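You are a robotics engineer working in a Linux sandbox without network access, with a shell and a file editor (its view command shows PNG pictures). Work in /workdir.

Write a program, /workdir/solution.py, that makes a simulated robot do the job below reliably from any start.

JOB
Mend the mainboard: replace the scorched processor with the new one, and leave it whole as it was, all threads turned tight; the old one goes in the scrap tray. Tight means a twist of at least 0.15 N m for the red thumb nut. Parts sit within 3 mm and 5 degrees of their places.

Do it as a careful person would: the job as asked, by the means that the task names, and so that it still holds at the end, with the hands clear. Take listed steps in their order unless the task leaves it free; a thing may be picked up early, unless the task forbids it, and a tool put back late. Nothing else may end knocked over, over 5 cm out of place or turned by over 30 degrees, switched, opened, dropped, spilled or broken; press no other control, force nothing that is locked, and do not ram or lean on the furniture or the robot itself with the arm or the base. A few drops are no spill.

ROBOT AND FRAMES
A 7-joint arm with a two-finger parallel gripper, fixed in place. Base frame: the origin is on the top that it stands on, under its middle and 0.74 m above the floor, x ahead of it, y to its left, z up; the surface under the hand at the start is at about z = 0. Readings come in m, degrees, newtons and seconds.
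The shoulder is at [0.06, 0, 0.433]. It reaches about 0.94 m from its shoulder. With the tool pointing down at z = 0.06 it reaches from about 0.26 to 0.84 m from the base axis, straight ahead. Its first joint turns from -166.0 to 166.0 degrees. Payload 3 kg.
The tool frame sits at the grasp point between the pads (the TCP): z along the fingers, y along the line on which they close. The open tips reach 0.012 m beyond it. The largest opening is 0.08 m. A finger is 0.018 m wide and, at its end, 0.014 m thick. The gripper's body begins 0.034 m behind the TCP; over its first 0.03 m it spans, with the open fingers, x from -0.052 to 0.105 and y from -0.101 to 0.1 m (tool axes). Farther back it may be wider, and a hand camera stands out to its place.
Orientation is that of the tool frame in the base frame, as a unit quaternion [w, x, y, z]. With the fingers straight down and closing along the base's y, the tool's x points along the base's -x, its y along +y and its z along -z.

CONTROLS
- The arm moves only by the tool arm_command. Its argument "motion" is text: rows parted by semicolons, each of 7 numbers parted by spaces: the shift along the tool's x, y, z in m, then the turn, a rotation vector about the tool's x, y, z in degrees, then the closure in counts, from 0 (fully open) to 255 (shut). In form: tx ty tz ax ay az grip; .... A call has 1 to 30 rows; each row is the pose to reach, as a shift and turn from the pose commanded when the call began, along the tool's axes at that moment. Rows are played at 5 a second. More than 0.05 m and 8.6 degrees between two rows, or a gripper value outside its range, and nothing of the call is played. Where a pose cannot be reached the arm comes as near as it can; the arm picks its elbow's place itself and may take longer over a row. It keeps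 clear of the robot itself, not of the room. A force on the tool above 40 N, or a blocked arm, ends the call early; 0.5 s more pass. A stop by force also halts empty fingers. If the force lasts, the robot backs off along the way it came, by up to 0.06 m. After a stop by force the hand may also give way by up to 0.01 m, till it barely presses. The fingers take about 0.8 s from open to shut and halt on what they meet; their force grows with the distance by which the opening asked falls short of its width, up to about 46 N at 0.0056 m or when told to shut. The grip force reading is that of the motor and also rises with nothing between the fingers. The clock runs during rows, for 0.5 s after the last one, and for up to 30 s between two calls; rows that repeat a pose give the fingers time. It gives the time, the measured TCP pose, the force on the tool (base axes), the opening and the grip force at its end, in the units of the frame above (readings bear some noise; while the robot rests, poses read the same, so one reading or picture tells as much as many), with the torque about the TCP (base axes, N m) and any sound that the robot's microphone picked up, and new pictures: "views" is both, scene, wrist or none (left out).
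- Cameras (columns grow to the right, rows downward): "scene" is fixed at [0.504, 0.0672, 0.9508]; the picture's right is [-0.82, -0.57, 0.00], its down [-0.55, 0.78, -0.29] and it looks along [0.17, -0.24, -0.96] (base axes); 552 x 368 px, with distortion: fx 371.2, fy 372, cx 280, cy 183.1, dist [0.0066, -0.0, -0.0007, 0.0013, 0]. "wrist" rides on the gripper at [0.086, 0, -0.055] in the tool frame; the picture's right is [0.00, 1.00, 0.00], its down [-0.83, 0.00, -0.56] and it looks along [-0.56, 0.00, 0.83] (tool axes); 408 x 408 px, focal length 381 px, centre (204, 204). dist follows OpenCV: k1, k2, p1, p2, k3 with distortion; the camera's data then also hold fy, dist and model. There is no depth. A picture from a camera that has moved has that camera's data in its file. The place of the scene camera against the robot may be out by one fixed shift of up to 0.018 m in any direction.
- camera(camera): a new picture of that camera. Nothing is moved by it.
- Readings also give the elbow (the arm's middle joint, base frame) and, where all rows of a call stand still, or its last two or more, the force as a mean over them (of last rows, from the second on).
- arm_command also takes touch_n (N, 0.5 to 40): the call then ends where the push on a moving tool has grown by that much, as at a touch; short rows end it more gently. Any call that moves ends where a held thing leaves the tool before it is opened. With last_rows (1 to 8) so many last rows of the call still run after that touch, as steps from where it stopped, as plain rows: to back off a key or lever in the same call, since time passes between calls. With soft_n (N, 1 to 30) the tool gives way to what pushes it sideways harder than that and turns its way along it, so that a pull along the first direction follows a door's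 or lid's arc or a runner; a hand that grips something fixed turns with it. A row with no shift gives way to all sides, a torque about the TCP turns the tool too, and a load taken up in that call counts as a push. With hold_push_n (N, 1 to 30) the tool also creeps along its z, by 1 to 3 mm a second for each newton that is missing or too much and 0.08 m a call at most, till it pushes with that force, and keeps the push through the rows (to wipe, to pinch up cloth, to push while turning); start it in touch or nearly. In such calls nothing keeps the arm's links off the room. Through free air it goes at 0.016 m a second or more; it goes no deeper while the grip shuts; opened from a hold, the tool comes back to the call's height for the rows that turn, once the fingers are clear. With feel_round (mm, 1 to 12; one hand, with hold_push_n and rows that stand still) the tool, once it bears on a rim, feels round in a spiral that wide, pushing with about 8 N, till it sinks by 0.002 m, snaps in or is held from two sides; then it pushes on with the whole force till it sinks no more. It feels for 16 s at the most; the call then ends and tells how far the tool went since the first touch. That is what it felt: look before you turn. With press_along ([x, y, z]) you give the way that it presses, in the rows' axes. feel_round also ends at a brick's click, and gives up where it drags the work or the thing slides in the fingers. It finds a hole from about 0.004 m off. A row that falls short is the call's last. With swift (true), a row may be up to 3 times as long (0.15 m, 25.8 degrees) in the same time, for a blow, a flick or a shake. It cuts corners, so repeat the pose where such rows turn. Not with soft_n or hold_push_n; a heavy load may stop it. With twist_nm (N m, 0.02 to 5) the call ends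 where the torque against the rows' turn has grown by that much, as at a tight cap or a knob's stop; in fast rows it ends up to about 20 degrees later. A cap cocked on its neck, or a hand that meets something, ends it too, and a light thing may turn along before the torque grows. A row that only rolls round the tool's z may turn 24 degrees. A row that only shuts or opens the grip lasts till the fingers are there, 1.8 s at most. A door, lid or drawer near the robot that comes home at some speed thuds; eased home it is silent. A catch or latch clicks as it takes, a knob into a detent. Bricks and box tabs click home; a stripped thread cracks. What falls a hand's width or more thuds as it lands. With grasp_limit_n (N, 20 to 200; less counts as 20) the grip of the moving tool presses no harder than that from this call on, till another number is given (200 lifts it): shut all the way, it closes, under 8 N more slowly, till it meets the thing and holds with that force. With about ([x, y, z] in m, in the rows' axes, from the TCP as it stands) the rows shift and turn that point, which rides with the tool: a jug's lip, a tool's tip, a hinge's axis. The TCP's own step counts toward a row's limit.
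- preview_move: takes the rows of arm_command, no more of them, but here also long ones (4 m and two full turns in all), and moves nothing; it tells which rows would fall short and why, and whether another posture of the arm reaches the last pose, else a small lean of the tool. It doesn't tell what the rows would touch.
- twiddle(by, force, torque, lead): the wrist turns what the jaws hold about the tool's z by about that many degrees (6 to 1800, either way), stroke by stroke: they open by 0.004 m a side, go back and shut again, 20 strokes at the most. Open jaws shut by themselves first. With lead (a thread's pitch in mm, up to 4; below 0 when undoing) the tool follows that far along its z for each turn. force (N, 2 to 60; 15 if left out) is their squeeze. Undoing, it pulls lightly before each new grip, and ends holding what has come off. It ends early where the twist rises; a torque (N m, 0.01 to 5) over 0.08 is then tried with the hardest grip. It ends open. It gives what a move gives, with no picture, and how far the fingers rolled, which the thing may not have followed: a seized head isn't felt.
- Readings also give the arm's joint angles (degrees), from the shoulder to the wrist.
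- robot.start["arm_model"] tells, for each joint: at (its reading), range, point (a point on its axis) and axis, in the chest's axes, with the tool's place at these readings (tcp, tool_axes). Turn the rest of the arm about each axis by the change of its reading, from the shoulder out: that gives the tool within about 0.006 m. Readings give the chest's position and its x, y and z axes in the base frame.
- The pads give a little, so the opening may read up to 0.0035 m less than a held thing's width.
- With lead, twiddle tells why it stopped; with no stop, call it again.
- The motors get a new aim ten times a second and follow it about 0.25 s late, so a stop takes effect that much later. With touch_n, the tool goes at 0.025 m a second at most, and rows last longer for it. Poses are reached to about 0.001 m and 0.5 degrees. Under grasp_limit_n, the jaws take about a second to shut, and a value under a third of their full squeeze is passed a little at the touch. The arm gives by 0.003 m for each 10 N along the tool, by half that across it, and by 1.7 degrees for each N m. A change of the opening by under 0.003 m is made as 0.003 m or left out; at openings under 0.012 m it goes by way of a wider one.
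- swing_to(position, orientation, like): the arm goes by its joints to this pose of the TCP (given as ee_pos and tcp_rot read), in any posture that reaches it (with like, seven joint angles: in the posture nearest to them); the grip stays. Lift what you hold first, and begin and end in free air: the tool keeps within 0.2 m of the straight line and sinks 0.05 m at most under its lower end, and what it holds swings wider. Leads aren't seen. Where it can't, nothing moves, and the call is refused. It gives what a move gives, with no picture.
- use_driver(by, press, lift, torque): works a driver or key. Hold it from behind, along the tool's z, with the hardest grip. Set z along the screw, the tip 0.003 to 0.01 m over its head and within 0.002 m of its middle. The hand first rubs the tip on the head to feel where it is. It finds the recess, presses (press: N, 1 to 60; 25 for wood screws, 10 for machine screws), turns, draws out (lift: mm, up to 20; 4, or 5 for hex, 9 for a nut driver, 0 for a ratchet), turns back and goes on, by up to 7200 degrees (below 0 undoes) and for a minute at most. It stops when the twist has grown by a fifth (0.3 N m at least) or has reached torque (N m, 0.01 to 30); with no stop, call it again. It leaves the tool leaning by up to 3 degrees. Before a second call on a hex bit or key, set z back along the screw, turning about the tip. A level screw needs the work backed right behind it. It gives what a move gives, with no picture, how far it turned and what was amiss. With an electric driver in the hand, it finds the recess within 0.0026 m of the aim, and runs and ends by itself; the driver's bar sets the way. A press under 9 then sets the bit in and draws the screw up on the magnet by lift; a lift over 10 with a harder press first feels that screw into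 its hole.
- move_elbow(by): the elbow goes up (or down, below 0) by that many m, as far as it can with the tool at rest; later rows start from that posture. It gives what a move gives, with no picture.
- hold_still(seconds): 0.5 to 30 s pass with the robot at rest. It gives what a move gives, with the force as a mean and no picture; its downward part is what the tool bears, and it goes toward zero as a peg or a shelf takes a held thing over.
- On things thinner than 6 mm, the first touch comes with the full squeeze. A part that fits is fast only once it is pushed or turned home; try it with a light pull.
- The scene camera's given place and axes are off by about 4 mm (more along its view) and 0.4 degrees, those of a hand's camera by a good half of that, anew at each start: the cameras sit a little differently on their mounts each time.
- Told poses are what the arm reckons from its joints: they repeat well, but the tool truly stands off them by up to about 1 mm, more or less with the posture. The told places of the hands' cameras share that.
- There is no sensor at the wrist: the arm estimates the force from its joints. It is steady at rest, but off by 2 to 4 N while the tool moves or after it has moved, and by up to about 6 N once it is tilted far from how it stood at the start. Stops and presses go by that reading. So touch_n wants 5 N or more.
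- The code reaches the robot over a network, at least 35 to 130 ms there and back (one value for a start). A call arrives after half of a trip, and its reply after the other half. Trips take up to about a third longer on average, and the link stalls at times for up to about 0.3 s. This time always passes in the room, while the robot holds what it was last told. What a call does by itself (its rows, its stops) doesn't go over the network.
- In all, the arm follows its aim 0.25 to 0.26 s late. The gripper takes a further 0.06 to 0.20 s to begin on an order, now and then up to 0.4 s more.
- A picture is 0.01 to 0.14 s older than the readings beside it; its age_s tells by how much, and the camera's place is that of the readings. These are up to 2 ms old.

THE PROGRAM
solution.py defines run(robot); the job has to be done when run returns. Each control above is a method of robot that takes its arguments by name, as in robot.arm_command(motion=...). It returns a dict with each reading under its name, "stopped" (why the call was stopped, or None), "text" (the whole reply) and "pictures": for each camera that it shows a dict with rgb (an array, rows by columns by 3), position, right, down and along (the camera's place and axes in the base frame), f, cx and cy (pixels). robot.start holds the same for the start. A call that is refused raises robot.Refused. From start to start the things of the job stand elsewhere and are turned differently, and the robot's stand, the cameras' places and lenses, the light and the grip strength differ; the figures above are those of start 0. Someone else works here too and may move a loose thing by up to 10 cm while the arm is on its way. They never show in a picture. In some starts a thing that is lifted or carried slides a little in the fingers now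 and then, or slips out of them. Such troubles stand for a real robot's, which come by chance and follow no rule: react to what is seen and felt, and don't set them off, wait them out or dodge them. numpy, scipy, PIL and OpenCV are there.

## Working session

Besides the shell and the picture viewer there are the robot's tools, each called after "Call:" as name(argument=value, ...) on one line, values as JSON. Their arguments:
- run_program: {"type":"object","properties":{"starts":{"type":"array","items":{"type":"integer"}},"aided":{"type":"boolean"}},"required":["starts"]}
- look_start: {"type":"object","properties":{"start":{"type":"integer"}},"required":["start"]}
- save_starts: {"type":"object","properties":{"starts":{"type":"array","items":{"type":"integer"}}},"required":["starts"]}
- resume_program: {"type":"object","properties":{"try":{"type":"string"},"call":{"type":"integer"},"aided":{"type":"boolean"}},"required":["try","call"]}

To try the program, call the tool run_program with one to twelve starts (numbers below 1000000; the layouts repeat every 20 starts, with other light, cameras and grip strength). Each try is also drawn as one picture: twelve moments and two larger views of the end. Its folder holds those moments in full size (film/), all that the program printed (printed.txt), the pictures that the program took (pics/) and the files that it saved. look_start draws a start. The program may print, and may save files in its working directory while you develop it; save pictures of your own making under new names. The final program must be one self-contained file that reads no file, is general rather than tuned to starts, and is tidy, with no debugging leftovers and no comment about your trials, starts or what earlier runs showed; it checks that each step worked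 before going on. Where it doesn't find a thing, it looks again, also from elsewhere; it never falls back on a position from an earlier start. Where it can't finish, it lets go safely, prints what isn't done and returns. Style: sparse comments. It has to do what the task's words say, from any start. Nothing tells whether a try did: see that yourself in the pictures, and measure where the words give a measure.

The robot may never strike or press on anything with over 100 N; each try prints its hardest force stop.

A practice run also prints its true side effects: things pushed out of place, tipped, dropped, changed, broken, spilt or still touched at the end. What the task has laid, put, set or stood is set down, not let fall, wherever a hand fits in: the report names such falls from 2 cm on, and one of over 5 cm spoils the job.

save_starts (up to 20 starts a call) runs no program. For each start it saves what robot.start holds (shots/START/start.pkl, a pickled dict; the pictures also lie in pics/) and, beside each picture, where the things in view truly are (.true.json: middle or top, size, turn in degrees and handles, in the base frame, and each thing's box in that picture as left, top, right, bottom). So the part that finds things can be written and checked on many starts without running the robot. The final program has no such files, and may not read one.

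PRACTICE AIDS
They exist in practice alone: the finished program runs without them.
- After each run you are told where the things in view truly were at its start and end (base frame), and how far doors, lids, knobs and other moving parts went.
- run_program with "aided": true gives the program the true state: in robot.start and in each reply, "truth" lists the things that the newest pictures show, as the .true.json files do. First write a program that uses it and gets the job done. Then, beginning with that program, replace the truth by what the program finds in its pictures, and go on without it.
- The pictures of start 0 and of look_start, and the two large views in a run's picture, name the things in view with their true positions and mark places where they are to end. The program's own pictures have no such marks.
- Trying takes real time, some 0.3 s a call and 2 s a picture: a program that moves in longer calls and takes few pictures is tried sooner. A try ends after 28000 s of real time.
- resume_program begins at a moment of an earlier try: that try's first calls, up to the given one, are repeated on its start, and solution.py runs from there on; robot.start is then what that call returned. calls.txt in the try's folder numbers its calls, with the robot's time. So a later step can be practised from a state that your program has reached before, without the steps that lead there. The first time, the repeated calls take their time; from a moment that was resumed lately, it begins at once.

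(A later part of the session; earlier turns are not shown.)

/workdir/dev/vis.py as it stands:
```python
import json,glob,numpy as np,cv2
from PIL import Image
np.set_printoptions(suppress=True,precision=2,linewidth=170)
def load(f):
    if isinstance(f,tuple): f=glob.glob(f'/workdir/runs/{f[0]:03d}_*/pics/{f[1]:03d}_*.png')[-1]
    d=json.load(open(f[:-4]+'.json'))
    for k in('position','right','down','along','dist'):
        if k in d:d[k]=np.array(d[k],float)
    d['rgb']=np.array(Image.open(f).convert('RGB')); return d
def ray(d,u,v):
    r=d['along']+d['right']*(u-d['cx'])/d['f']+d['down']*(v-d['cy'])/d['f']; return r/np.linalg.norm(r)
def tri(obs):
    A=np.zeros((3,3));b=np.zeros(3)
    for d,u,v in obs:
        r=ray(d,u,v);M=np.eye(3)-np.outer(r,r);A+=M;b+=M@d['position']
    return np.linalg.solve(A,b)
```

```bash
cd /workdir; cat src/i_job.py src/z_dev.py
```

```text
# ---------------------------------------------------------------- the job

PITCH, TIGHT = 0.7, 0.15


def fallen(part, pose):
    return part.model is NUT and pose.tilt > 25


class Job(Bench):
    def __init__(self, arm):
        super().__init__(arm)
        self.ground, self.spots, self.tight_heights = None, {}, {}

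    def plan_parking(self, part):
        """Look for bare bench for a part, leaving room for the cooler."""
        self.ground = Ground([next(self.wide_views(self.board.pose.p))], self.board.pose)
        if part is not self.cooler and self.cooler.mounted:
            self.choose_spot(self.cooler)
        self.spots[part] = self.choose_spot(part)

    def choose_spot(self, part):
        studs = [self.board.pose(nut.seat.p) for nut in self.nuts if part in self.nuts and nut is not part]
        near = flat(self.board.pose(part.seat.p), self.board.pose.yaw)
        spot = self.ground.spot(part.hold.footprint, near, studs)
        if spot is None:
            raise Stuck(f'there is no room on the bench for the {part.name}')
        self.ground.reserve(spot, np.add(part.hold.footprint, (-5, 5, -15, 15)))
        return spot

    def ways_to_hold(self, part, pose):
        """Poses of the tool in a part's frame, each with its drawback."""
        if fallen(part, pose):
            head = pose(NUT_HEAD)
            for turn, pitch, roll in product((0, 180), range(-20, 41, 10), range(-12, 13, 6)):
                tool = hand(head, bearing(pose.p - head) + turn, pitch) @ Pose((0, 0, -6))
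                yield flat((0, 0, 0), roll) @ pose.inv() @ tool, 0.1 * abs(pitch) + 0.4 * abs(roll)
            return
        for turn in part.hold.turns:
            yield hand((0, 0, part.hold.height), turn), 0.01 * abs(wrap(turn))
            if part.model is CHIP and not part.mounted:
                yield hand((0, 0, part.hold.height), turn + 90), 40

    def way_to_hold(self, part, pose, destination=None):
        """The way that leaves room for the hand, and for the wrist both here and at the destination."""
        def cost(option):
            way, drawback = option
            points = (pose @ way)(underside(part.hold.opening))
            crowding = max(0, (skyline(self.obstacles(part), points, 4) - points[:, 2]).max())
            strain = max(abs(wrist_turn(at.p, (at @ way).yaw)) for at in (pose, destination or pose))
            return 5 * max(strain, WRIST_PLAY) + 10 * round(crowding) + self.ground.danger(points) + drawback
        return min(self.ways_to_hold(part, pose), key=cost)[0]

    def close_on(self, part, tool):
        """Bring the open fingers down round a part."""
        above = tool @ Pose((0, 0, -30))
        if abs(wrap(above.yaw - self.arm.yaw)) > 5 or apart(above.p, self.arm.aim.p) > 4:
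            self.travel(above)
        else:
            self.arm.go(above, 10)
        touch = self.arm.feel(tool)
        if touch is not None and touch > part.hold.slack:
            self.arm.go(above, 10)
            raise Mishap(f'the fingers met something beside the {part.name}')
        if touch is not None:
            self.arm.rise(0.4)

    def take(self, part):
        self.arm.grasp(part.hold.squeeze)
        if abs(self.arm.width - part.hold.width) > 2.5:
            self.arm.jaws(part.hold.opening)
            raise Mishap(f'the fingers did not get the {part.name}')
        self.load, self.grip = part, self.arm.pose.inv() @ part.pose
        self.grip.p[1] = 0
        was_mounted, part.mounted, start = part.mounted, False, self.arm.aim
        if self.arm.rise(15, 2.5, touch_n=12):
            self.arm.go(start, 2.5, touch_n=12)
            self.release()
            part.mounted = was_mounted
            raise Mishap(f'the {part.name} does not come free')

    def pick(self, part, destination=None):
        self.arm.jaws(part.hold.opening)
        if part.mounted:
            way = self.way_to_hold(part, part.pose, destination)
            self.over_board((part.seat @ way).raised(55))
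        else:
            self.locate(part, lambda pose: (pose @ self.way_to_hold(part, pose, destination)).yaw)
            way = self.way_to_hold(part, part.pose, destination)
        self.close_on(part, part.pose @ way)
        self.take(part)

    def get_hold_of(self, part, destination=None):
        """Have a part in the fingers, and a nut upright there."""
        for _ in range(3):
            if self.load is not part:
                self.pick(part, destination)
            if not fallen(part, hand((0, 0, 0)) @ self.grip):
                return
            self.stand_up(part)
        raise Stuck(f'the {part.name} could not be stood up')

    def crosswise(self, turn):
        """The hand's turn against the board: this one, or the opposite where the wrist needs it."""
        return handy_yaw(self.board.pose.p, self.board.pose.yaw + turn) - self.board.pose.yaw

    def stand_up(self, nut):
        """Lay a nut that is held crosswise on the cooler, take it anew at a slant, and stand it there."""
        self.over_board(hand((0, 0, 110), self.crosswise(90)))
        top, yaw = self.cooler.pose(COOLER.middle), self.board.pose.yaw + self.crosswise(90)
        lean, pitch = (-NUT_LEAN, -28) if self.grip.R[0, 2] > 0 else (NUT_LEAN, 54)
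        tipped = flat(top + (0, 0, 9.1), yaw) @ Pose(R=rot('y', lean))
        if not self.set_down(tipped @ self.upright((0, 0, -14), 0)):
            raise Mishap('the top of the cooler was not felt')
        self.release(opening=26, lift=0)
        head = nut.pose(NUT_HEAD) + (0, 0, 2.5)
        swing = straight(Pose(head, self.arm.aim.R), hand(head, yaw, pitch), 10)
        self.arm.follow([pose @ Pose((0, 0, -4)) for pose in swing], touch_n=10)
        self.take(nut)
        if not self.set_down(self.upright(top, yaw)):
            raise Mishap('the top of the cooler was not felt')
        self.release()

    def upright(self, point, yaw):
        """The load's pose when it stands at that point with the hand at that yaw."""
        return flat(point, yaw - self.grip.inv().yaw)

    def set_down(self, place):
        """Lower the load onto a surface; tell whether that was where it should be."""
        self.travel((place @ self.grip.inv()).raised(max(43 - place.p[2], 25)))
        self.watch_load(self.arm.view())
        tool = place @ self.grip.inv()
        hover = tool.at_height(self.arm.aim.p[2])
        self.arm.go(hover)
        touch = self.arm.feel(tool, beyond=8)
        if touch is None or touch > 10:
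            self.arm.go(hover)
            return False
        self.load.pose = Pose(self.pose_of(self.load).p, place.R).at_height(place.p[2])
        return True

    def release(self, opening=None, lift=35):
        part, self.load = self.load, None
        self.arm.jaws(opening or part.hold.opening)
        if lift:
            self.arm.rise(lift, 10)

    def park(self):
        part = self.load
        if not part:
            return
        if apart(self.ground.centre, self.board.pose.p) > 15:
            self.plan_parking(part)
        for _ in range(4):
            spot = self.spots[part] = self.spots.get(part) or self.choose_spot(part)
            if self.set_down(self.upright(spot.p, spot.yaw)):
                return self.release()
            del self.spots[part]
        raise Stuck(f'the {part.name} could not be set down')

    def held_squarely(self):
        way = self.grip.inv()
        return way.tilt > 172 and any(abs(wrap(way.yaw - turn)) < 20 for turn in self.load.hold.turns)

    def insert(self, seat, entry):
        """Lower the load into its seat on the board; it begins to enter that much higher."""
        part = self.load
        for shift in (0, 0, 0.7, -0.7, 1.4, -1.4):
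            if not self.held_squarely():
                break
            self.watch_load(self.over_board((seat @ self.grip.inv()).raised(entry + 24)))
            tool = self.board.pose @ seat @ self.grip.inv()
            tool = tool.shifted(rot('z', tool.yaw) @ (shift, 0, 0))
            self.arm.go(tool.raised(entry + 10), 5)
            touch = self.arm.feel(tool, beyond=5)
            if touch is not None and touch < 2:
                part.pose, part.mounted = self.board.pose @ seat, True
                return self.release()
            self.arm.rise(12, 3)
        self.park()
        raise Mishap(f'the {part.name} needs a new grip')

    def confirm_seated(self, part):
        view = self.over_board(part.seat @ hand((0, 0, 75), self.crosswise(-90)))
        seat = self.board.pose @ part.seat
        match = track([view], part.model, seat, (2, 2, 1, 2, 2, 2), self.boxes(part), 5)
        known = match.score > LIKELY and match.pose.tilt < 3 and self.identify(part, match)
        off = seat.step_to(part.pose)
        if not known or np.linalg.norm(off[:3]) > 2.2 or abs(off[5]) > 3:
            part.mounted, part.lost = False, True
            raise Mishap(f'the {part.name} does not sit right')

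    def engage(self, nut, lead_room=0.0):
        """Centre the open fingers round a nut on its stud; tell how high it sits."""
        self.arm.jaws(NUT_HOLD.opening)
        turn = bearing(nut.pose.p) + 30 - self.board.pose.yaw
        view = self.over_board(hand(nut.seat.raised(90).p, turn))
        match = best(track([view], NUT, self.board.pose @ nut.seat.raised(up), (0.1, 0.1, 3, 0, 0, 0),
                           self.boxes(nut), 6) for up in (0, 3, 6))
        if match.score < LIKELY:
            nut.mounted, nut.lost = False, True
            raise Mishap(f'the {nut.name} is not on its stud')
        height = match.pose.p[2] - self.board.pose.p[2]
        nut.pose = self.board.pose @ nut.seat.at_height(height)
        self.tight_heights.setdefault(nut, height)
        level = max(68.3, height + 32.5 + lead_room)
        self.close_on(nut, self.board.pose @ hand(nut.seat.at_height(level).p, turn))
        return height

    def remove_nut(self, nut):
        if nut not in self.spots:
            self.plan_parking(nut)
        for _ in range(8):
            if not nut.mounted:
                break
            self.engage(nut)
            hang = self.arm.pose.p[2] - nut.pose.p[2]
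            self.arm.twiddle(by=-1800, lead=-PITCH, force=25)
            if self.arm.closure == 255 and self.arm.pose.p[2] - hang > NUT_PERCH:
                nut.pose = flat(self.arm.pose.raised(-hang).p, self.arm.yaw)
                self.take(nut)
        else:
            raise Stuck(f'the {nut.name} does not come off')
        self.get_hold_of(nut)
        self.park()

    def remove_cooler(self):
        if self.cooler.mounted:
            self.plan_parking(self.cooler)
        self.get_hold_of(self.cooler)
        self.park()

    def over_tray(self, pose):
        return handy_yaw(pose.p, wrap(pose.yaw + 90, 180))

    def in_tray(self):
        self.locate(self.tray, self.over_tray)
        if self.old.mounted or self.load is self.old:
            return False
        self.locate(self.old, lambda pose: self.over_tray(self.tray.pose))
        place = self.tray.pose.inv() @ self.old.pose
        return apart(place.p, 0) < 30 and place.p[2] < TRAY_FLOOR + 3 and place.tilt < 5

    def scrap_old(self):
        for _ in range(3):
            if self.in_tray():
                return
            self.get_hold_of(self.old)
            self.locate(self.tray, self.over_tray)
            floor = self.tray.pose.raised(TRAY_FLOOR)
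            if not self.set_down(self.upright(floor.p, self.over_tray(floor))):
                raise Mishap('the floor of the tray was not felt')
            self.release()
        raise Mishap('the scorched processor does not lie in the tray')

    def fit(self, part, entry):
        if not part.mounted:
            self.get_hold_of(part, self.board.pose)
            self.insert(part.seat, entry)
        self.confirm_seated(part)

    def fit_nut(self, nut):
        """Put a nut on its stud and run it down to just short of the cooler."""
        if not nut.mounted:
            self.get_hold_of(nut)
            turn = bearing(self.board.pose.p) + 30 - self.board.pose.yaw
            self.insert(self.upright(nut.seat.at_height(NUT_PERCH).p, turn), 5)
        for tries in range(8):
            height = self.engage(nut, 4)
            turns = (height - self.tight_heights[nut] - 0.2) / PITCH
            if turns < 0.5:
                return
            if tries == 2 and turns > 5:
                nut.mounted = False
                raise Mishap(f'the {nut.name} does not catch its thread')
            if self.arm.twiddle(by=min(1800, 360 * turns), lead=PITCH, force=20, torque=0.08) and turns < 2:
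                return
        raise Stuck(f'the {nut.name} does not run down its stud')

    def nip_up(self, nut):
        """Turn a nut on; tell whether the wrist felt the full twist in two strokes."""
        if self.engage(nut) > self.tight_heights[nut] + 2 * PITCH:
            self.fit_nut(nut)
            return False
        firm = 0
        for _ in range(6):
            firm += self.arm.wring(NUT_HOLD.width + 8) >= TIGHT
            if firm == 2:
                return True
        return False

    def tighten(self):
        """Take the nuts in turn till each has been found tight twice."""
        found = dict.fromkeys(self.nuts, 0)
        for nut in self.nuts * 6:
            if not nut.mounted:
                self.fit_nut(nut)
            if found[nut] < 2:
                found[nut] += self.nip_up(nut)
        if min(found.values()) < 2:
            raise Stuck('the full twist was not felt at both nuts')

    def inspect(self):
        self.scrap_old()
        self.confirm_seated(self.cooler)

    def steps(self):
        first, second = self.nuts
        return [('find the mainboard', self.survey),
                ('take off the first nut', lambda: self.remove_nut(first)),
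                ('take off the second nut', lambda: self.remove_nut(second)),
                ('lift off the cooler', self.remove_cooler),
                ('put the scorched processor in the scrap tray', self.scrap_old),
                ('seat the new processor', lambda: self.fit(self.new, 5.5)),
                ('put the cooler back', lambda: self.fit(self.cooler, 12)),
                ('screw on the first nut', lambda: self.fit_nut(first)),
                ('screw on the second nut', lambda: self.fit_nut(second)),
                ('tighten both nuts', self.tighten),
                ('look the work over', self.inspect)]

    def recover(self):
        """Take note of a lost load, and get the arm ready to go on."""
        if self.load and not self.arm.held_width:
            part, self.load = self.load, None
            part.pose, part.lost = self.arm.pose @ self.grip, True
        if not self.load and self.arm.closure == 255:
            self.arm.jaws(max(self.arm.width + 8, NUT_HOLD.opening))
        self.arm.untangle()

    def attempt(self, step, tries=6):
        for _ in range(tries):
            try:
                self.recover()
                return step()
            except (Mishap, self.arm.robot.Refused) as mishap:
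                print('Mishap:', mishap)
        raise Stuck('it went wrong too often')

    def let_go(self):
        """Lower whatever is still held till it rests on something, and open the fingers."""
        if self.load:
            self.arm.feel(self.arm.aim.at_height(10))
            self.release()

    def clear_hand(self):
        self.arm.rise(max(250 - self.arm.aim.p[2], 10))

    def withdraw(self):
        for action in (self.park, self.let_go, self.clear_hand):
            with suppress(Stuck):
                self.attempt(action, tries=2)


def run(robot):
    job = Job(Arm(robot))
    steps = job.steps()
    try:
        while steps:
            job.attempt(steps[0][1])
            print('Done:', steps.pop(0)[0])
    except Stuck as reason:
        print(f'Stopped: {reason}. Not done:', '; '.join(name for name, _ in steps))
    finally:
        job.withdraw()


# ================================================================ DEV ONLY
import sys as _sys, pickle as _pickle, traceback as _tb, json as _json
np.set_printoptions(suppress=True, precision=2, linewidth=200)
_NAMES = ('processor', 'finned cooler', 'red thumb nut', 'scorched processor', 'mainboard', 'scrap tray', 'chip stand')
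_LOG = open('log.txt', 'w')
_print = print
def print(*a): _print(*a); _print('##', *a, file=_LOG, flush=True)
def _log(*a): _print(*a, file=_LOG, flush=True)
def _where():
    return '>'.join(f.name for f in _tb.extract_stack() if f.filename == _where.__code__.co_filename and not f.name.startswith(('_', '<', 'run', 'attempt', 'play', 'follow', 'go')))
class _Spy:
    def __init__(s, r):
        s.r = r; s.start = r.start; s.Refused = r.Refused; s.n = 0; s.seen = {}; s.views = {}; s.last = r.start; s.hook = None
    def __getattr__(s, name):
        def _call(**k):
            r = getattr(s.r, name)(**k); s.n += 1
            if name == 'camera':
                _log(s.n, 'PIC', k['camera'], _where())
                s.views[s.n] = dict(cam=(_J[0].arm.camera.p.tolist(), _J[0].arm.camera.R.tolist()), p=s.last['ee_pos'], q=s.last['tcp_rot'], w=s.last['width'], where=_where(), truth=r.get('truth'), mount=list(_J[0].arm.mount))
                for t in r.get('truth') or []:
                    if t['name'] in _NAMES and 'centre' in t:
                        key = (t['name'], tuple(t['centre']), t['tilt'], tuple(t['foot_top_z']), round(t['yaw']) % 360)
                        if key not in s.seen:
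                            s.seen[key] = 1; _log('      T', t['name'], np.round(np.array(t['centre']) * 1e3), t['yaw'], t['tilt'], t['foot_top_z'])
                return r
            s.last = r
            q = r['tcp_rot']; P = Pose(np.array(r['ee_pos']) * 1e3, Rotation.from_quat([q[1], q[2], q[3], q[0]]).as_matrix())
            extra = ' | '.join(l[:150] for l in r['text'].split('\n') if not l.startswith(('chest', 'elbow', 'truth', 'time', 'ee_pos', 'tcp_rot', 'force:', 'torque', 'width', 'gripper_f', 'joint', 'mean force')))
            o = {a: b for a, b in k.items() if a != 'motion'}
            _log(s.n, f"t{r['time']:.0f}", _where(), o or '', np.round(P.p, 1), f"y{P.yaw:.1f} tl{180 - P.tilt:.1f} F{r['force']} Tz{r['torque'][2]} w{r['width'] * 1e3:.1f}/{r['gripper_force']} q3,7 {r['joint angles'][2]:.0f},{r['joint angles'][6]:.0f}", extra.replace('the force on the tool changed by as much as was asked; the commanded pose', 'TOUCH')[:260])
            if s.hook: s.hook(s, r)
            return s.last
        return _call
_track = track
def track(views, model, guess, freedom, boxes=(), reach=12, frame=None):
    m = _track(views, model, guess, freedom, boxes, reach, frame)
    name = {id(v): k for k, v in globals().items() if k in ('BOARD', 'NUT', 'CHIP', 'COOLER', 'TRAY')}[id(model)]
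    caller = _sys._getframe(1).f_code.co_name
    names = [x.name for x in _tb.extract_stack()][:-1]
    caller = [n for n in names if not n.startswith('<') and n not in ('best', 'fit', 'hunt')][-1]
    f = frame or guess
    text = ' '.join(map(str, ('      fit', caller, name, f'{m.score:.2f}/{m.fits[-1].expected}', np.round(m.pose.p, 2), f'y{m.pose.yaw:.2f} tl{m.pose.tilt:.1f}', 'd', f.step_to(m.pose @ guess.inv() @ f))))
    if caller == 'watch_load': text += f' grip {(f.inv() @ m.pose).p}'
    m.fits[0].text = text
    if not {'best', 'hunt', 'watch_load'} & set(names) and (m.score > 0.45 or caller != 'search'): _log(text)
    return m
_best = best
def best(ms):
    ms = list(ms); m = _best(ms); _log(m.fits[0].text, f'*{[x is m for x in ms].index(True)}/{len(ms)} first {ms[0].score:.2f}'); return m
_wring = Arm.wring
def _wring2(self, *a):
    t = _wring(self, *a); T = self.robot.r.camera(camera='wrist').get('truth') if self.robot.start.get('truth') else None; self.robot.n += T is not None
    if T is not None: self.robot.views[self.robot.n] = dict(where='skip')
    _log(f'   >> twist {t:.2f}', [(x['yaw'], x['foot_top_z'][0]) for x in T or [] if x['name'] == 'red thumb nut' and apart(np.array(x['centre']) * 1e3, self.aim.p) < 10]); return t
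Arm.wring = _wring2
_J = []
_init = Job.__init__
def _init2(self, arm):
    _init(self, arm); _J.append(self)
Job.__init__ = _init2
_attempt = Job.attempt
_STATES = {}
def _attempt2(self, step, **k):
    robot = self.arm.robot; self.arm.robot = None; reading = self.arm.reading; self.arm.reading = None
    def _flat(o):
        if isinstance(o, Pose): return ('P', o.p.tolist(), o.R.tolist())
        return o
    _STATES[robot.n] = dict(mount=list(self.arm.mount), closure=self.arm.closure, parts={p.name: (_flat(p.pose), p.mounted) for p in self.parts + [self.board, self.tray]})
    self.arm.robot = robot; self.arm.reading = reading
    _log('==== STEP', len(_STATES) - 1, 'at call', robot.n)
    return _attempt(self, step, **k)
Job.attempt = _attempt2
_run = run
def run(robot):
    spy = _Spy(robot)
    try:
        if '_setup' in globals(): _setup(spy)
        _run(spy)
    except Exception:
        _log(_tb.format_exc()); _print(_tb.format_exc())
    finally:
        _print('\n' * 3000)
        _json.dump(spy.views, open('views.json', 'w')); _json.dump(_STATES, open('states.json', 'w'))
```

```bash
cd /workdir; cat dev/lg.sh dev/sum.sh dev/build.sh dev/ed.py; cat dev/data.py; ls runs | tail -30
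```

```text
# lg.sh run fromstep tostep [exclude regex]
awk "/==== STEP $2 /{f=1} /==== STEP $3 /{f=0} f" /workdir/runs/$1/log.txt | grep -v "${4:-travel  \|>jaws\| PIC }" | sed 's/ q3,7 [-0-9,]*//; s/now lies on the row.*//; s/ F\[[^]]*\] Tz[-0-9.]*//; s/^\([0-9]*\) t[0-9]* [a-z_>]*>\([a-z_]*>[a-z_]*\) /\1 \2 /; s/  */ /g' | cut -c1-190
cd /workdir/runs; for d in $1_start*; do echo "== $d: done $(grep -c '## Done' $d/log.txt)"; grep '##\|Error' $d/log.txt | grep -v '## Done' | cut -c1-130 | uniq -c; done
cd /workdir; cat src/[a-e]_*.py > dev/V.py; cat src/[a-y]_*.py > dev/S.py
if [ "$1" = dev ]; then cat dev/S.py src/z_dev.py $2 $3 > solution.py; fi
if [ "$1" = final ]; then cp dev/S.py solution.py; fi
python -c "import ast;ast.parse(open('/workdir/solution.py').read())"
def sub(f,a,b):
    import glob
    f=glob.glob(f'/workdir/src/{f}_*')[0] if len(f)==1 else f
    s=open(f).read(); assert s.count(a)==1,(f,a,s.count(a)); open(f,'w').write(s.replace(a,b))
def between(f,a,b,new):
    import glob
    f=glob.glob(f'/workdir/src/{f}_*')[0] if len(f)==1 else f
    s=open(f).read(); assert s.count(a)==1,(f,a,s.count(a)); i=s.index(a); j=s.index(b,i+1) if b else len(s); open(f,'w').write(s[:i]+new+s[j:])
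import json,glob,re,numpy as np,cv2
from PIL import Image
from vis import load
def CAM(S): return S.Pose([86.15,-.05,-53.9],S.Rotation.from_matrix(np.array([[0,-.8269,-.5624],[1,0,0],[0,-.5624,.8269]])).as_matrix())
def toolpose(S,d):
    """tool pose from camera pose with the mount of the run's first picture (nominal if unknown)"""
    cam=S.View(d).told
    nom=S.Pose([85.7,0,-54.5],np.array([[0,-.8265,-.5628],[1,0,0],[0,-.5628,.8265]]))
    return cam@nom.inv()
def runviews(S,run):
    log=json.load(open(f'/workdir/runs/{run}/log.json'))
    fs=sorted(glob.glob(f'/workdir/runs/{run}/pics/*wrist.png'))[1:]
    out=[]
    for f,l in zip(fs,log):
        q=l['q']; tool=S.Pose(np.array(l['p'])*1e3,S.Rotation.from_quat([q[1],q[2],q[3],q[0]]).as_matrix())
        v=S.View(load(f),tool=tool,width=l['w']*1e3); v.truth=l['truth']; v.name=f; out.append(v)
    return out
def fview(S,f,w):
    d=load(f); v=S.View(d,tool=toolpose(S,d),width=w); v.name=str(f); return v
def draw(ms,scale=2,k=-1):
    fits=[m.fits[k] for m in ms]
    v=fits[0].view
    im=cv2.resize(v.rgb.astype(np.uint8),None,fx=scale,fy=scale,interpolation=cv2.INTER_CUBIC)
    for f in fits:
        uv=(v.project(f.pose(f.points))+.5)*scale-.5; m=np.abs(f.misses())
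        for p,e in zip(uv,m):
            cv2.circle(im,(int(p[0]*16),int(p[1]*16)),20,(0,255,0) if e<0.6 else (255,255,0) if e<1.2 else (255,0,255),-1,cv2.LINE_AA,4)
    cv2.putText(im,' '.join(f'{f.score:.2f}' for f in ms),(5,20),0,.7,(255,0,255),2)
    return im
def sheet(ims,cols,out='/workdir/pics/m.png'):
    h=max(i.shape[0] for i in ims);w=max(i.shape[1] for i in ims)
    W=np.zeros((h*((len(ims)+cols-1)//cols),w*cols,3),np.uint8)
    for k,i in enumerate(ims): W[h*(k//cols):h*(k//cols)+i.shape[0],w*(k%cols):w*(k%cols)+i.shape[1]]=i
    Image.fromarray(W).save(out)
def views(S,run,match=''):
    """views of a dev run, by call number"""
    L=json.load(open(f'/workdir/runs/{run}/views.json')); out={}
    fs=[f for f in sorted(glob.glob(f'/workdir/runs/{run}/pics/*.png'),key=lambda f:int(f.split('/')[-1].split('_')[0])) if '/000_' not in f][-len(L):]
    st=[]
    for (n,l),f in list(zip(L.items(),fs))[:25]:
        if 'wrist' in f and l['where']!='skip':
            q=l['q']; tool=S.Pose(np.array(l['p'])*1e3,S.Rotation.from_quat([q[1],q[2],q[3],q[0]]).as_matrix())
            st.append(CAM(S).step_to(tool.inv()@S.View(load(f)).told))
    cam=CAM(S).nudged(np.median(st,0)); views.spread=np.std(st,0); views.med=np.median(st,0)
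    for (n,l),f in zip(L.items(),fs):
        if not re.search(match,l['where']) or l['where']=='skip': continue
        q=l['q']; tool=S.Pose(np.array(l['p'])*1e3,S.Rotation.from_quat([q[1],q[2],q[3],q[0]]).as_matrix())
        v=S.View(load(f),np.array(l['mount']),S.Pose(l['cam'][0],np.array(l['cam'][1])) if 'cam' in l else cam,l['w']*1e3) if 'wrist' in f else S.View(load(f))
        v.truth=l['truth']; v.name=l['where']; v.file=f; out[int(n)]=v
    return out
009_start17
009_start19
009_start4
009_start7
009_start8
010_start14
011_start11
011_start3
012_start11
012_start3
013_start11
013_start3
014_start20
014_start21
014_start22
014_start25
014_start26
014_start31
015_start21
015_start25
015_start26
015_start31
015_start32
015_start33
015_start35
015_start36
015_start38
015_start43
015_start49
015_start50
```

```bash
cd /workdir; for s in 21 32 35 38 50; do echo "== $s"; grep -n -B3 -A1 "Mishap" runs/015_start$s/log.txt | cut -c1-260; done
```

```text
== 21
118-73 t459 remove_nut>take>grasp {'grasp_limit_n': 30} [ 630.8 -253.1   74.1] y-161.7 tl0.3 F[-0.2, 2.1, -0.5] Tz-0.2 w21.2/25.6 q3,7 33,-193 
119-74 t461 remove_nut>take>rise {'touch_n': 12} [ 630.4 -253.2   88.7] y-161.7 tl0.3 F[-1.3, 1.0, -1.1] Tz-0.17 w21.2/26.0 q3,7 34,-193 
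120-75 t466 remove_nut>park>set_down>travel  [ 626.6 -313.2   82.5] y57.0 tl0.3 F[-0.5, 2.8, -0.4] Tz-0.04 w1.6/0.1 q3,7 10,-77 stopped in row 21: the held thing left the tool; the commanded pose is now the measured one
121:## Mishap: the part slipped out of the fingers
122-76 t467 recover>jaws  [ 627.  -313.1   82.7] y57.0 tl0.4 F[-0.9, 3.2, -0.5] Tz0.02 w36.0/0.1 q3,7 10,-77 
--
229-148 t601 fit>get_hold_of>pick>close_on>feel {'touch_n': 5} [675.8 -83.8  24.8] y90.0 tl0.2 F[0.7, 2.3, -0.2] Tz0.04 w46.4/0.0 q3,7 14,-80 
230-149 t602 fit>get_hold_of>pick>take>grasp {'grasp_limit_n': 22} [675.8 -83.8  24.8] y90.0 tl0.2 F[1.1, 2.5, -0.3] Tz0.05 w36.6/18.6 q3,7 14,-80 
231-150 t604 fit>get_hold_of>pick>take>rise {'touch_n': 12} [675.2 -84.7  39.1] y90.0 tl0.2 F[-0.3, 2.4, -0.3] Tz-0.13 w27.4/0.0 q3,7 15,-80 stopped in row 7: the held thing left the tool; the commanded pose is now the measured one
232:## Mishap: the part slipped out of the fingers
233-151 t605 recover>jaws  [675.2 -84.7  39. ] y90.0 tl0.2 F[-0.2, 2.4, -0.5] Tz-0.13 w36.2/0.0 q3,7 15,-80 
== 32
73-42 t242 remove_nut>take>rise {'touch_n': 12} [ 530.3 -302.9   89.2] y-159.2 tl0.3 F[-0.1, 0.4, -1.5] Tz-0.02 w20.9/25.2 q3,7 35,-198 
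74-43 t247 remove_nut>park>set_down>travel  [ 569.7 -369.9   82.2] y44.0 tl0.3 F[0.4, -0.1, -0.8] Tz-0.04 w20.9/25.1 q3,7 9,-71 
75-44 t250 remove_nut>park>set_down>travel  [ 591.2 -405.6   77.9] y-40.1 tl0.4 F[0.1, 1.2, -0.1] Tz0.02 w2.2/0.0 q3,7 -6,-3 stopped in row 11: the held thing left the tool; the commanded pose is now the measured one
76:## Mishap: the part slipped out of the fingers
77-45 t251 recover>jaws  [ 591.4 -406.1   78.1] y-40.2 tl0.4 F[0.6, 1.2, 0.2] Tz-0.09 w36.0/0.0 q3,7 -6,-3 
== 35
72-40 t238 remove_nut>take>rise {'touch_n': 12} [ 579.9 -253.4   89.6] y-153.7 tl0.4 F[-1.1, -1.3, -0.9] Tz-0.17 w21.2/25.6 q3,7 36,-198 
73-41 t244 remove_nut>park>set_down>travel  [ 611.2 -318.2   82.3] y50.7 tl0.3 F[-1.8, -0.6, -0.8] Tz-0.05 w21.2/25.8 q3,7 10,-71 
74-42 t246 remove_nut>park>set_down>travel  [ 628.  -351.6   78.7] y-30.7 tl0.6 F[-0.4, 0.2, -0.6] Tz0.0 w0.4/0.0 q3,7 -5,-6 stopped in row 11: the held thing left the tool; the commanded pose is now the measured one
75:## Mishap: the part slipped out of the fingers
76-43 t248 recover>jaws  [ 627.8 -351.8   79. ] y-30.6 tl0.6 F[-0.9, -0.7, 0.7] Tz-0.04 w36.5/0.1 q3,7 -5,-6 
== 38
336-208 PIC wrist fit_nut>get_hold_of>pick>locate>measure>view
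337-      fit measure NUT 0.93/115 [ 645.02 -411.18    7.06] y12.63 tl81.7 d [-0.26 -0.15  0.35 -0.37 -0.07 -0.02] *0/1 first 0.93
338-209 t867 fit_nut>get_hold_of>pick>close_on>travel  [ 677.2 -406.    61.3] y13.4 tl15.8 F[0.9, 1.5, 2.7] Tz0.28 w37.4/0.0 q3,7 -4,-44 out of reach, approached as far as the arm can: row 5 (row 5: the arm is stretched; short by 0.011 m and 5.0 degrees)
339:## Mishap: a pose was out of reach
340-210 t869 fit_nut>get_hold_of>pick>locate>measure>travel  [ 645.3 -411.2   95.4] y14.0 tl0.3 F[2.2, 0.4, 1.0] Tz0.11 w37.4/0.1 q3,7 -0,-49 
== 50
145-92 t506 remove_cooler>get_hold_of>pick>take>grasp {'grasp_limit_n': 35} [ 479.8 -250.7   46.4] y0.0 tl0.2 F[-1.0, 0.1, 0.6] Tz0.0 w51.8/36.3 q3,7 -0,-32 
146-93 t508 remove_cooler>get_hold_of>pick>take>rise {'touch_n': 12} [ 480.1 -250.8   61.4] y0.0 tl0.2 F[-0.8, 2.5, -1.7] Tz-0.04 w51.8/36.3 q3,7 -0,-32 
147-94 t510 remove_cooler>park>set_down>travel  [ 566.8 -298.3   68. ] y-39.0 tl0.4 F[1.3, 2.8, 0.0] Tz0.07 w0.0/27.3 q3,7 -8,-1 stopped in row 8: the held thing left the tool; the commanded pose is now the measured one
148:## Mishap: the part slipped out of the fingers
149-95 t511 recover>jaws  [ 566.8 -298.2   67.8] y-38.9 tl0.4 F[-0.2, 2.1, 0.4] Tz0.05 w36.0/0.1 q3,7 -8,-1 
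--
236-      fit cross_bearing COOLER 0.37/262 [ 492.76 -271.62   49.15] y6.68 tl0.4 d [ 0.69 -1.26  0.15 -0.04  0.4   0.75] *17/23 first 0.23
237-      fit cross_bearing COOLER 0.46/264 [ 492.81 -272.22   49.59] y5.86 tl3.4 d [-0.02 -0.6   0.44 -2.99  1.12 -0.87]
238-145 t628 remove_cooler>get_hold_of>pick>locate>sightings>gaze>travel  [ 435.4 -549.6  188. ] y-114.2 tl1.5 F[-1.4, 5.3, 1.3] Tz0.24 w63.6/0.1 q3,7 -25,42 stops so far: 1, the hardest at 40 N | stopped in row 12: the force on the tool passed its limit at 40
239:## Mishap: stopped in row 12: the force on the tool passed its limit at 40 N (the readings are from after the stop); the commanded pose is now the measured one
240-146 t630 remove_cooler>get_hold_of>pick>locate>sightings>wide_views>gaze>raise_elbow {'by': 0.2} [ 435.3 -548.3  188.6] y-114.5 tl1.5 F[0.2, 2.7, 2.9] Tz0.1 w63.9/0.1 q3,7 -17,47 out of reach, approached as far as the arm can: row 1 | stops so far: 1, the 
--
274-164 PIC wrist remove_cooler>get_hold_of>pick>locate>measure>view
275-      fit measure COOLER 0.45/148 [ 503.89 -284.72   -0.02] y-44.15 tl0.8 d [ 0.26 -1.19  0.14  0.7  -0.38 -0.16] *9/25 first 0.40
276-165 t677 remove_cooler>get_hold_of>pick>locate>sightings>gaze>travel  [ 501.2 -536.4  158.4] y-97.5 tl0.7 F[-1.2, 4.1, 3.4] Tz0.16 w63.7/0.1 q3,7 1,47 stops so far: 2, the hardest at 40 N | stopped in row 12: the force on the tool passed its limit at 40 N 
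277:## Mishap: stopped in row 12: the force on the tool passed its limit at 40 N (the readings are from after the stop); the commanded pose is now the measured one
278-166 t681 remove_cooler>get_hold_of>pick>locate>sightings>wide_views>gaze>travel  [ 433.8 -238.1  188.8] y-29.0 tl0.4 F[-1.2, -0.3, 0.4] Tz0.06 w64.0/0.0 q3,7 16,4 stops so far: 2, the hardest at 40 N
--
304-      fit search COOLER 0.51/151 [ 702.04 -246.85   -0.1 ] y47.22 tl0.0 d [ 0.41  0.91 -0.1   0.   -0.    1.38]
305-      fit search COOLER 0.60/115 [ 473.57 -674.86    0.11] y150.02 tl0.0 d [-3.59 -3.83  0.11 -0.   -0.    1.05]
306-180 t716 remove_cooler>get_hold_of>pick>locate>sightings>gaze>travel  [ 503.3 -567.1  207.2] y-112.0 tl1.5 F[0.2, 4.9, 2.4] Tz0.17 w60.1/0.2 q3,7 -6,56 stops so far: 3, the hardest at 43 N | stopped in row 15: the force on the tool passed its limit at 43 N
307:## Mishap: stopped in row 15: the force on the tool passed its limit at 43 N (the readings are from after the stop); the commanded pose is now the measured one
308-181 t718 remove_cooler>get_hold_of>pick>jaws  [ 502.7 -566.3  207.5] y-111.7 tl1.6 F[-3.0, 4.3, 3.1] Tz0.15 w63.7/0.1 q3,7 -6,56 stops so far: 3, the hardest at 43 N
```

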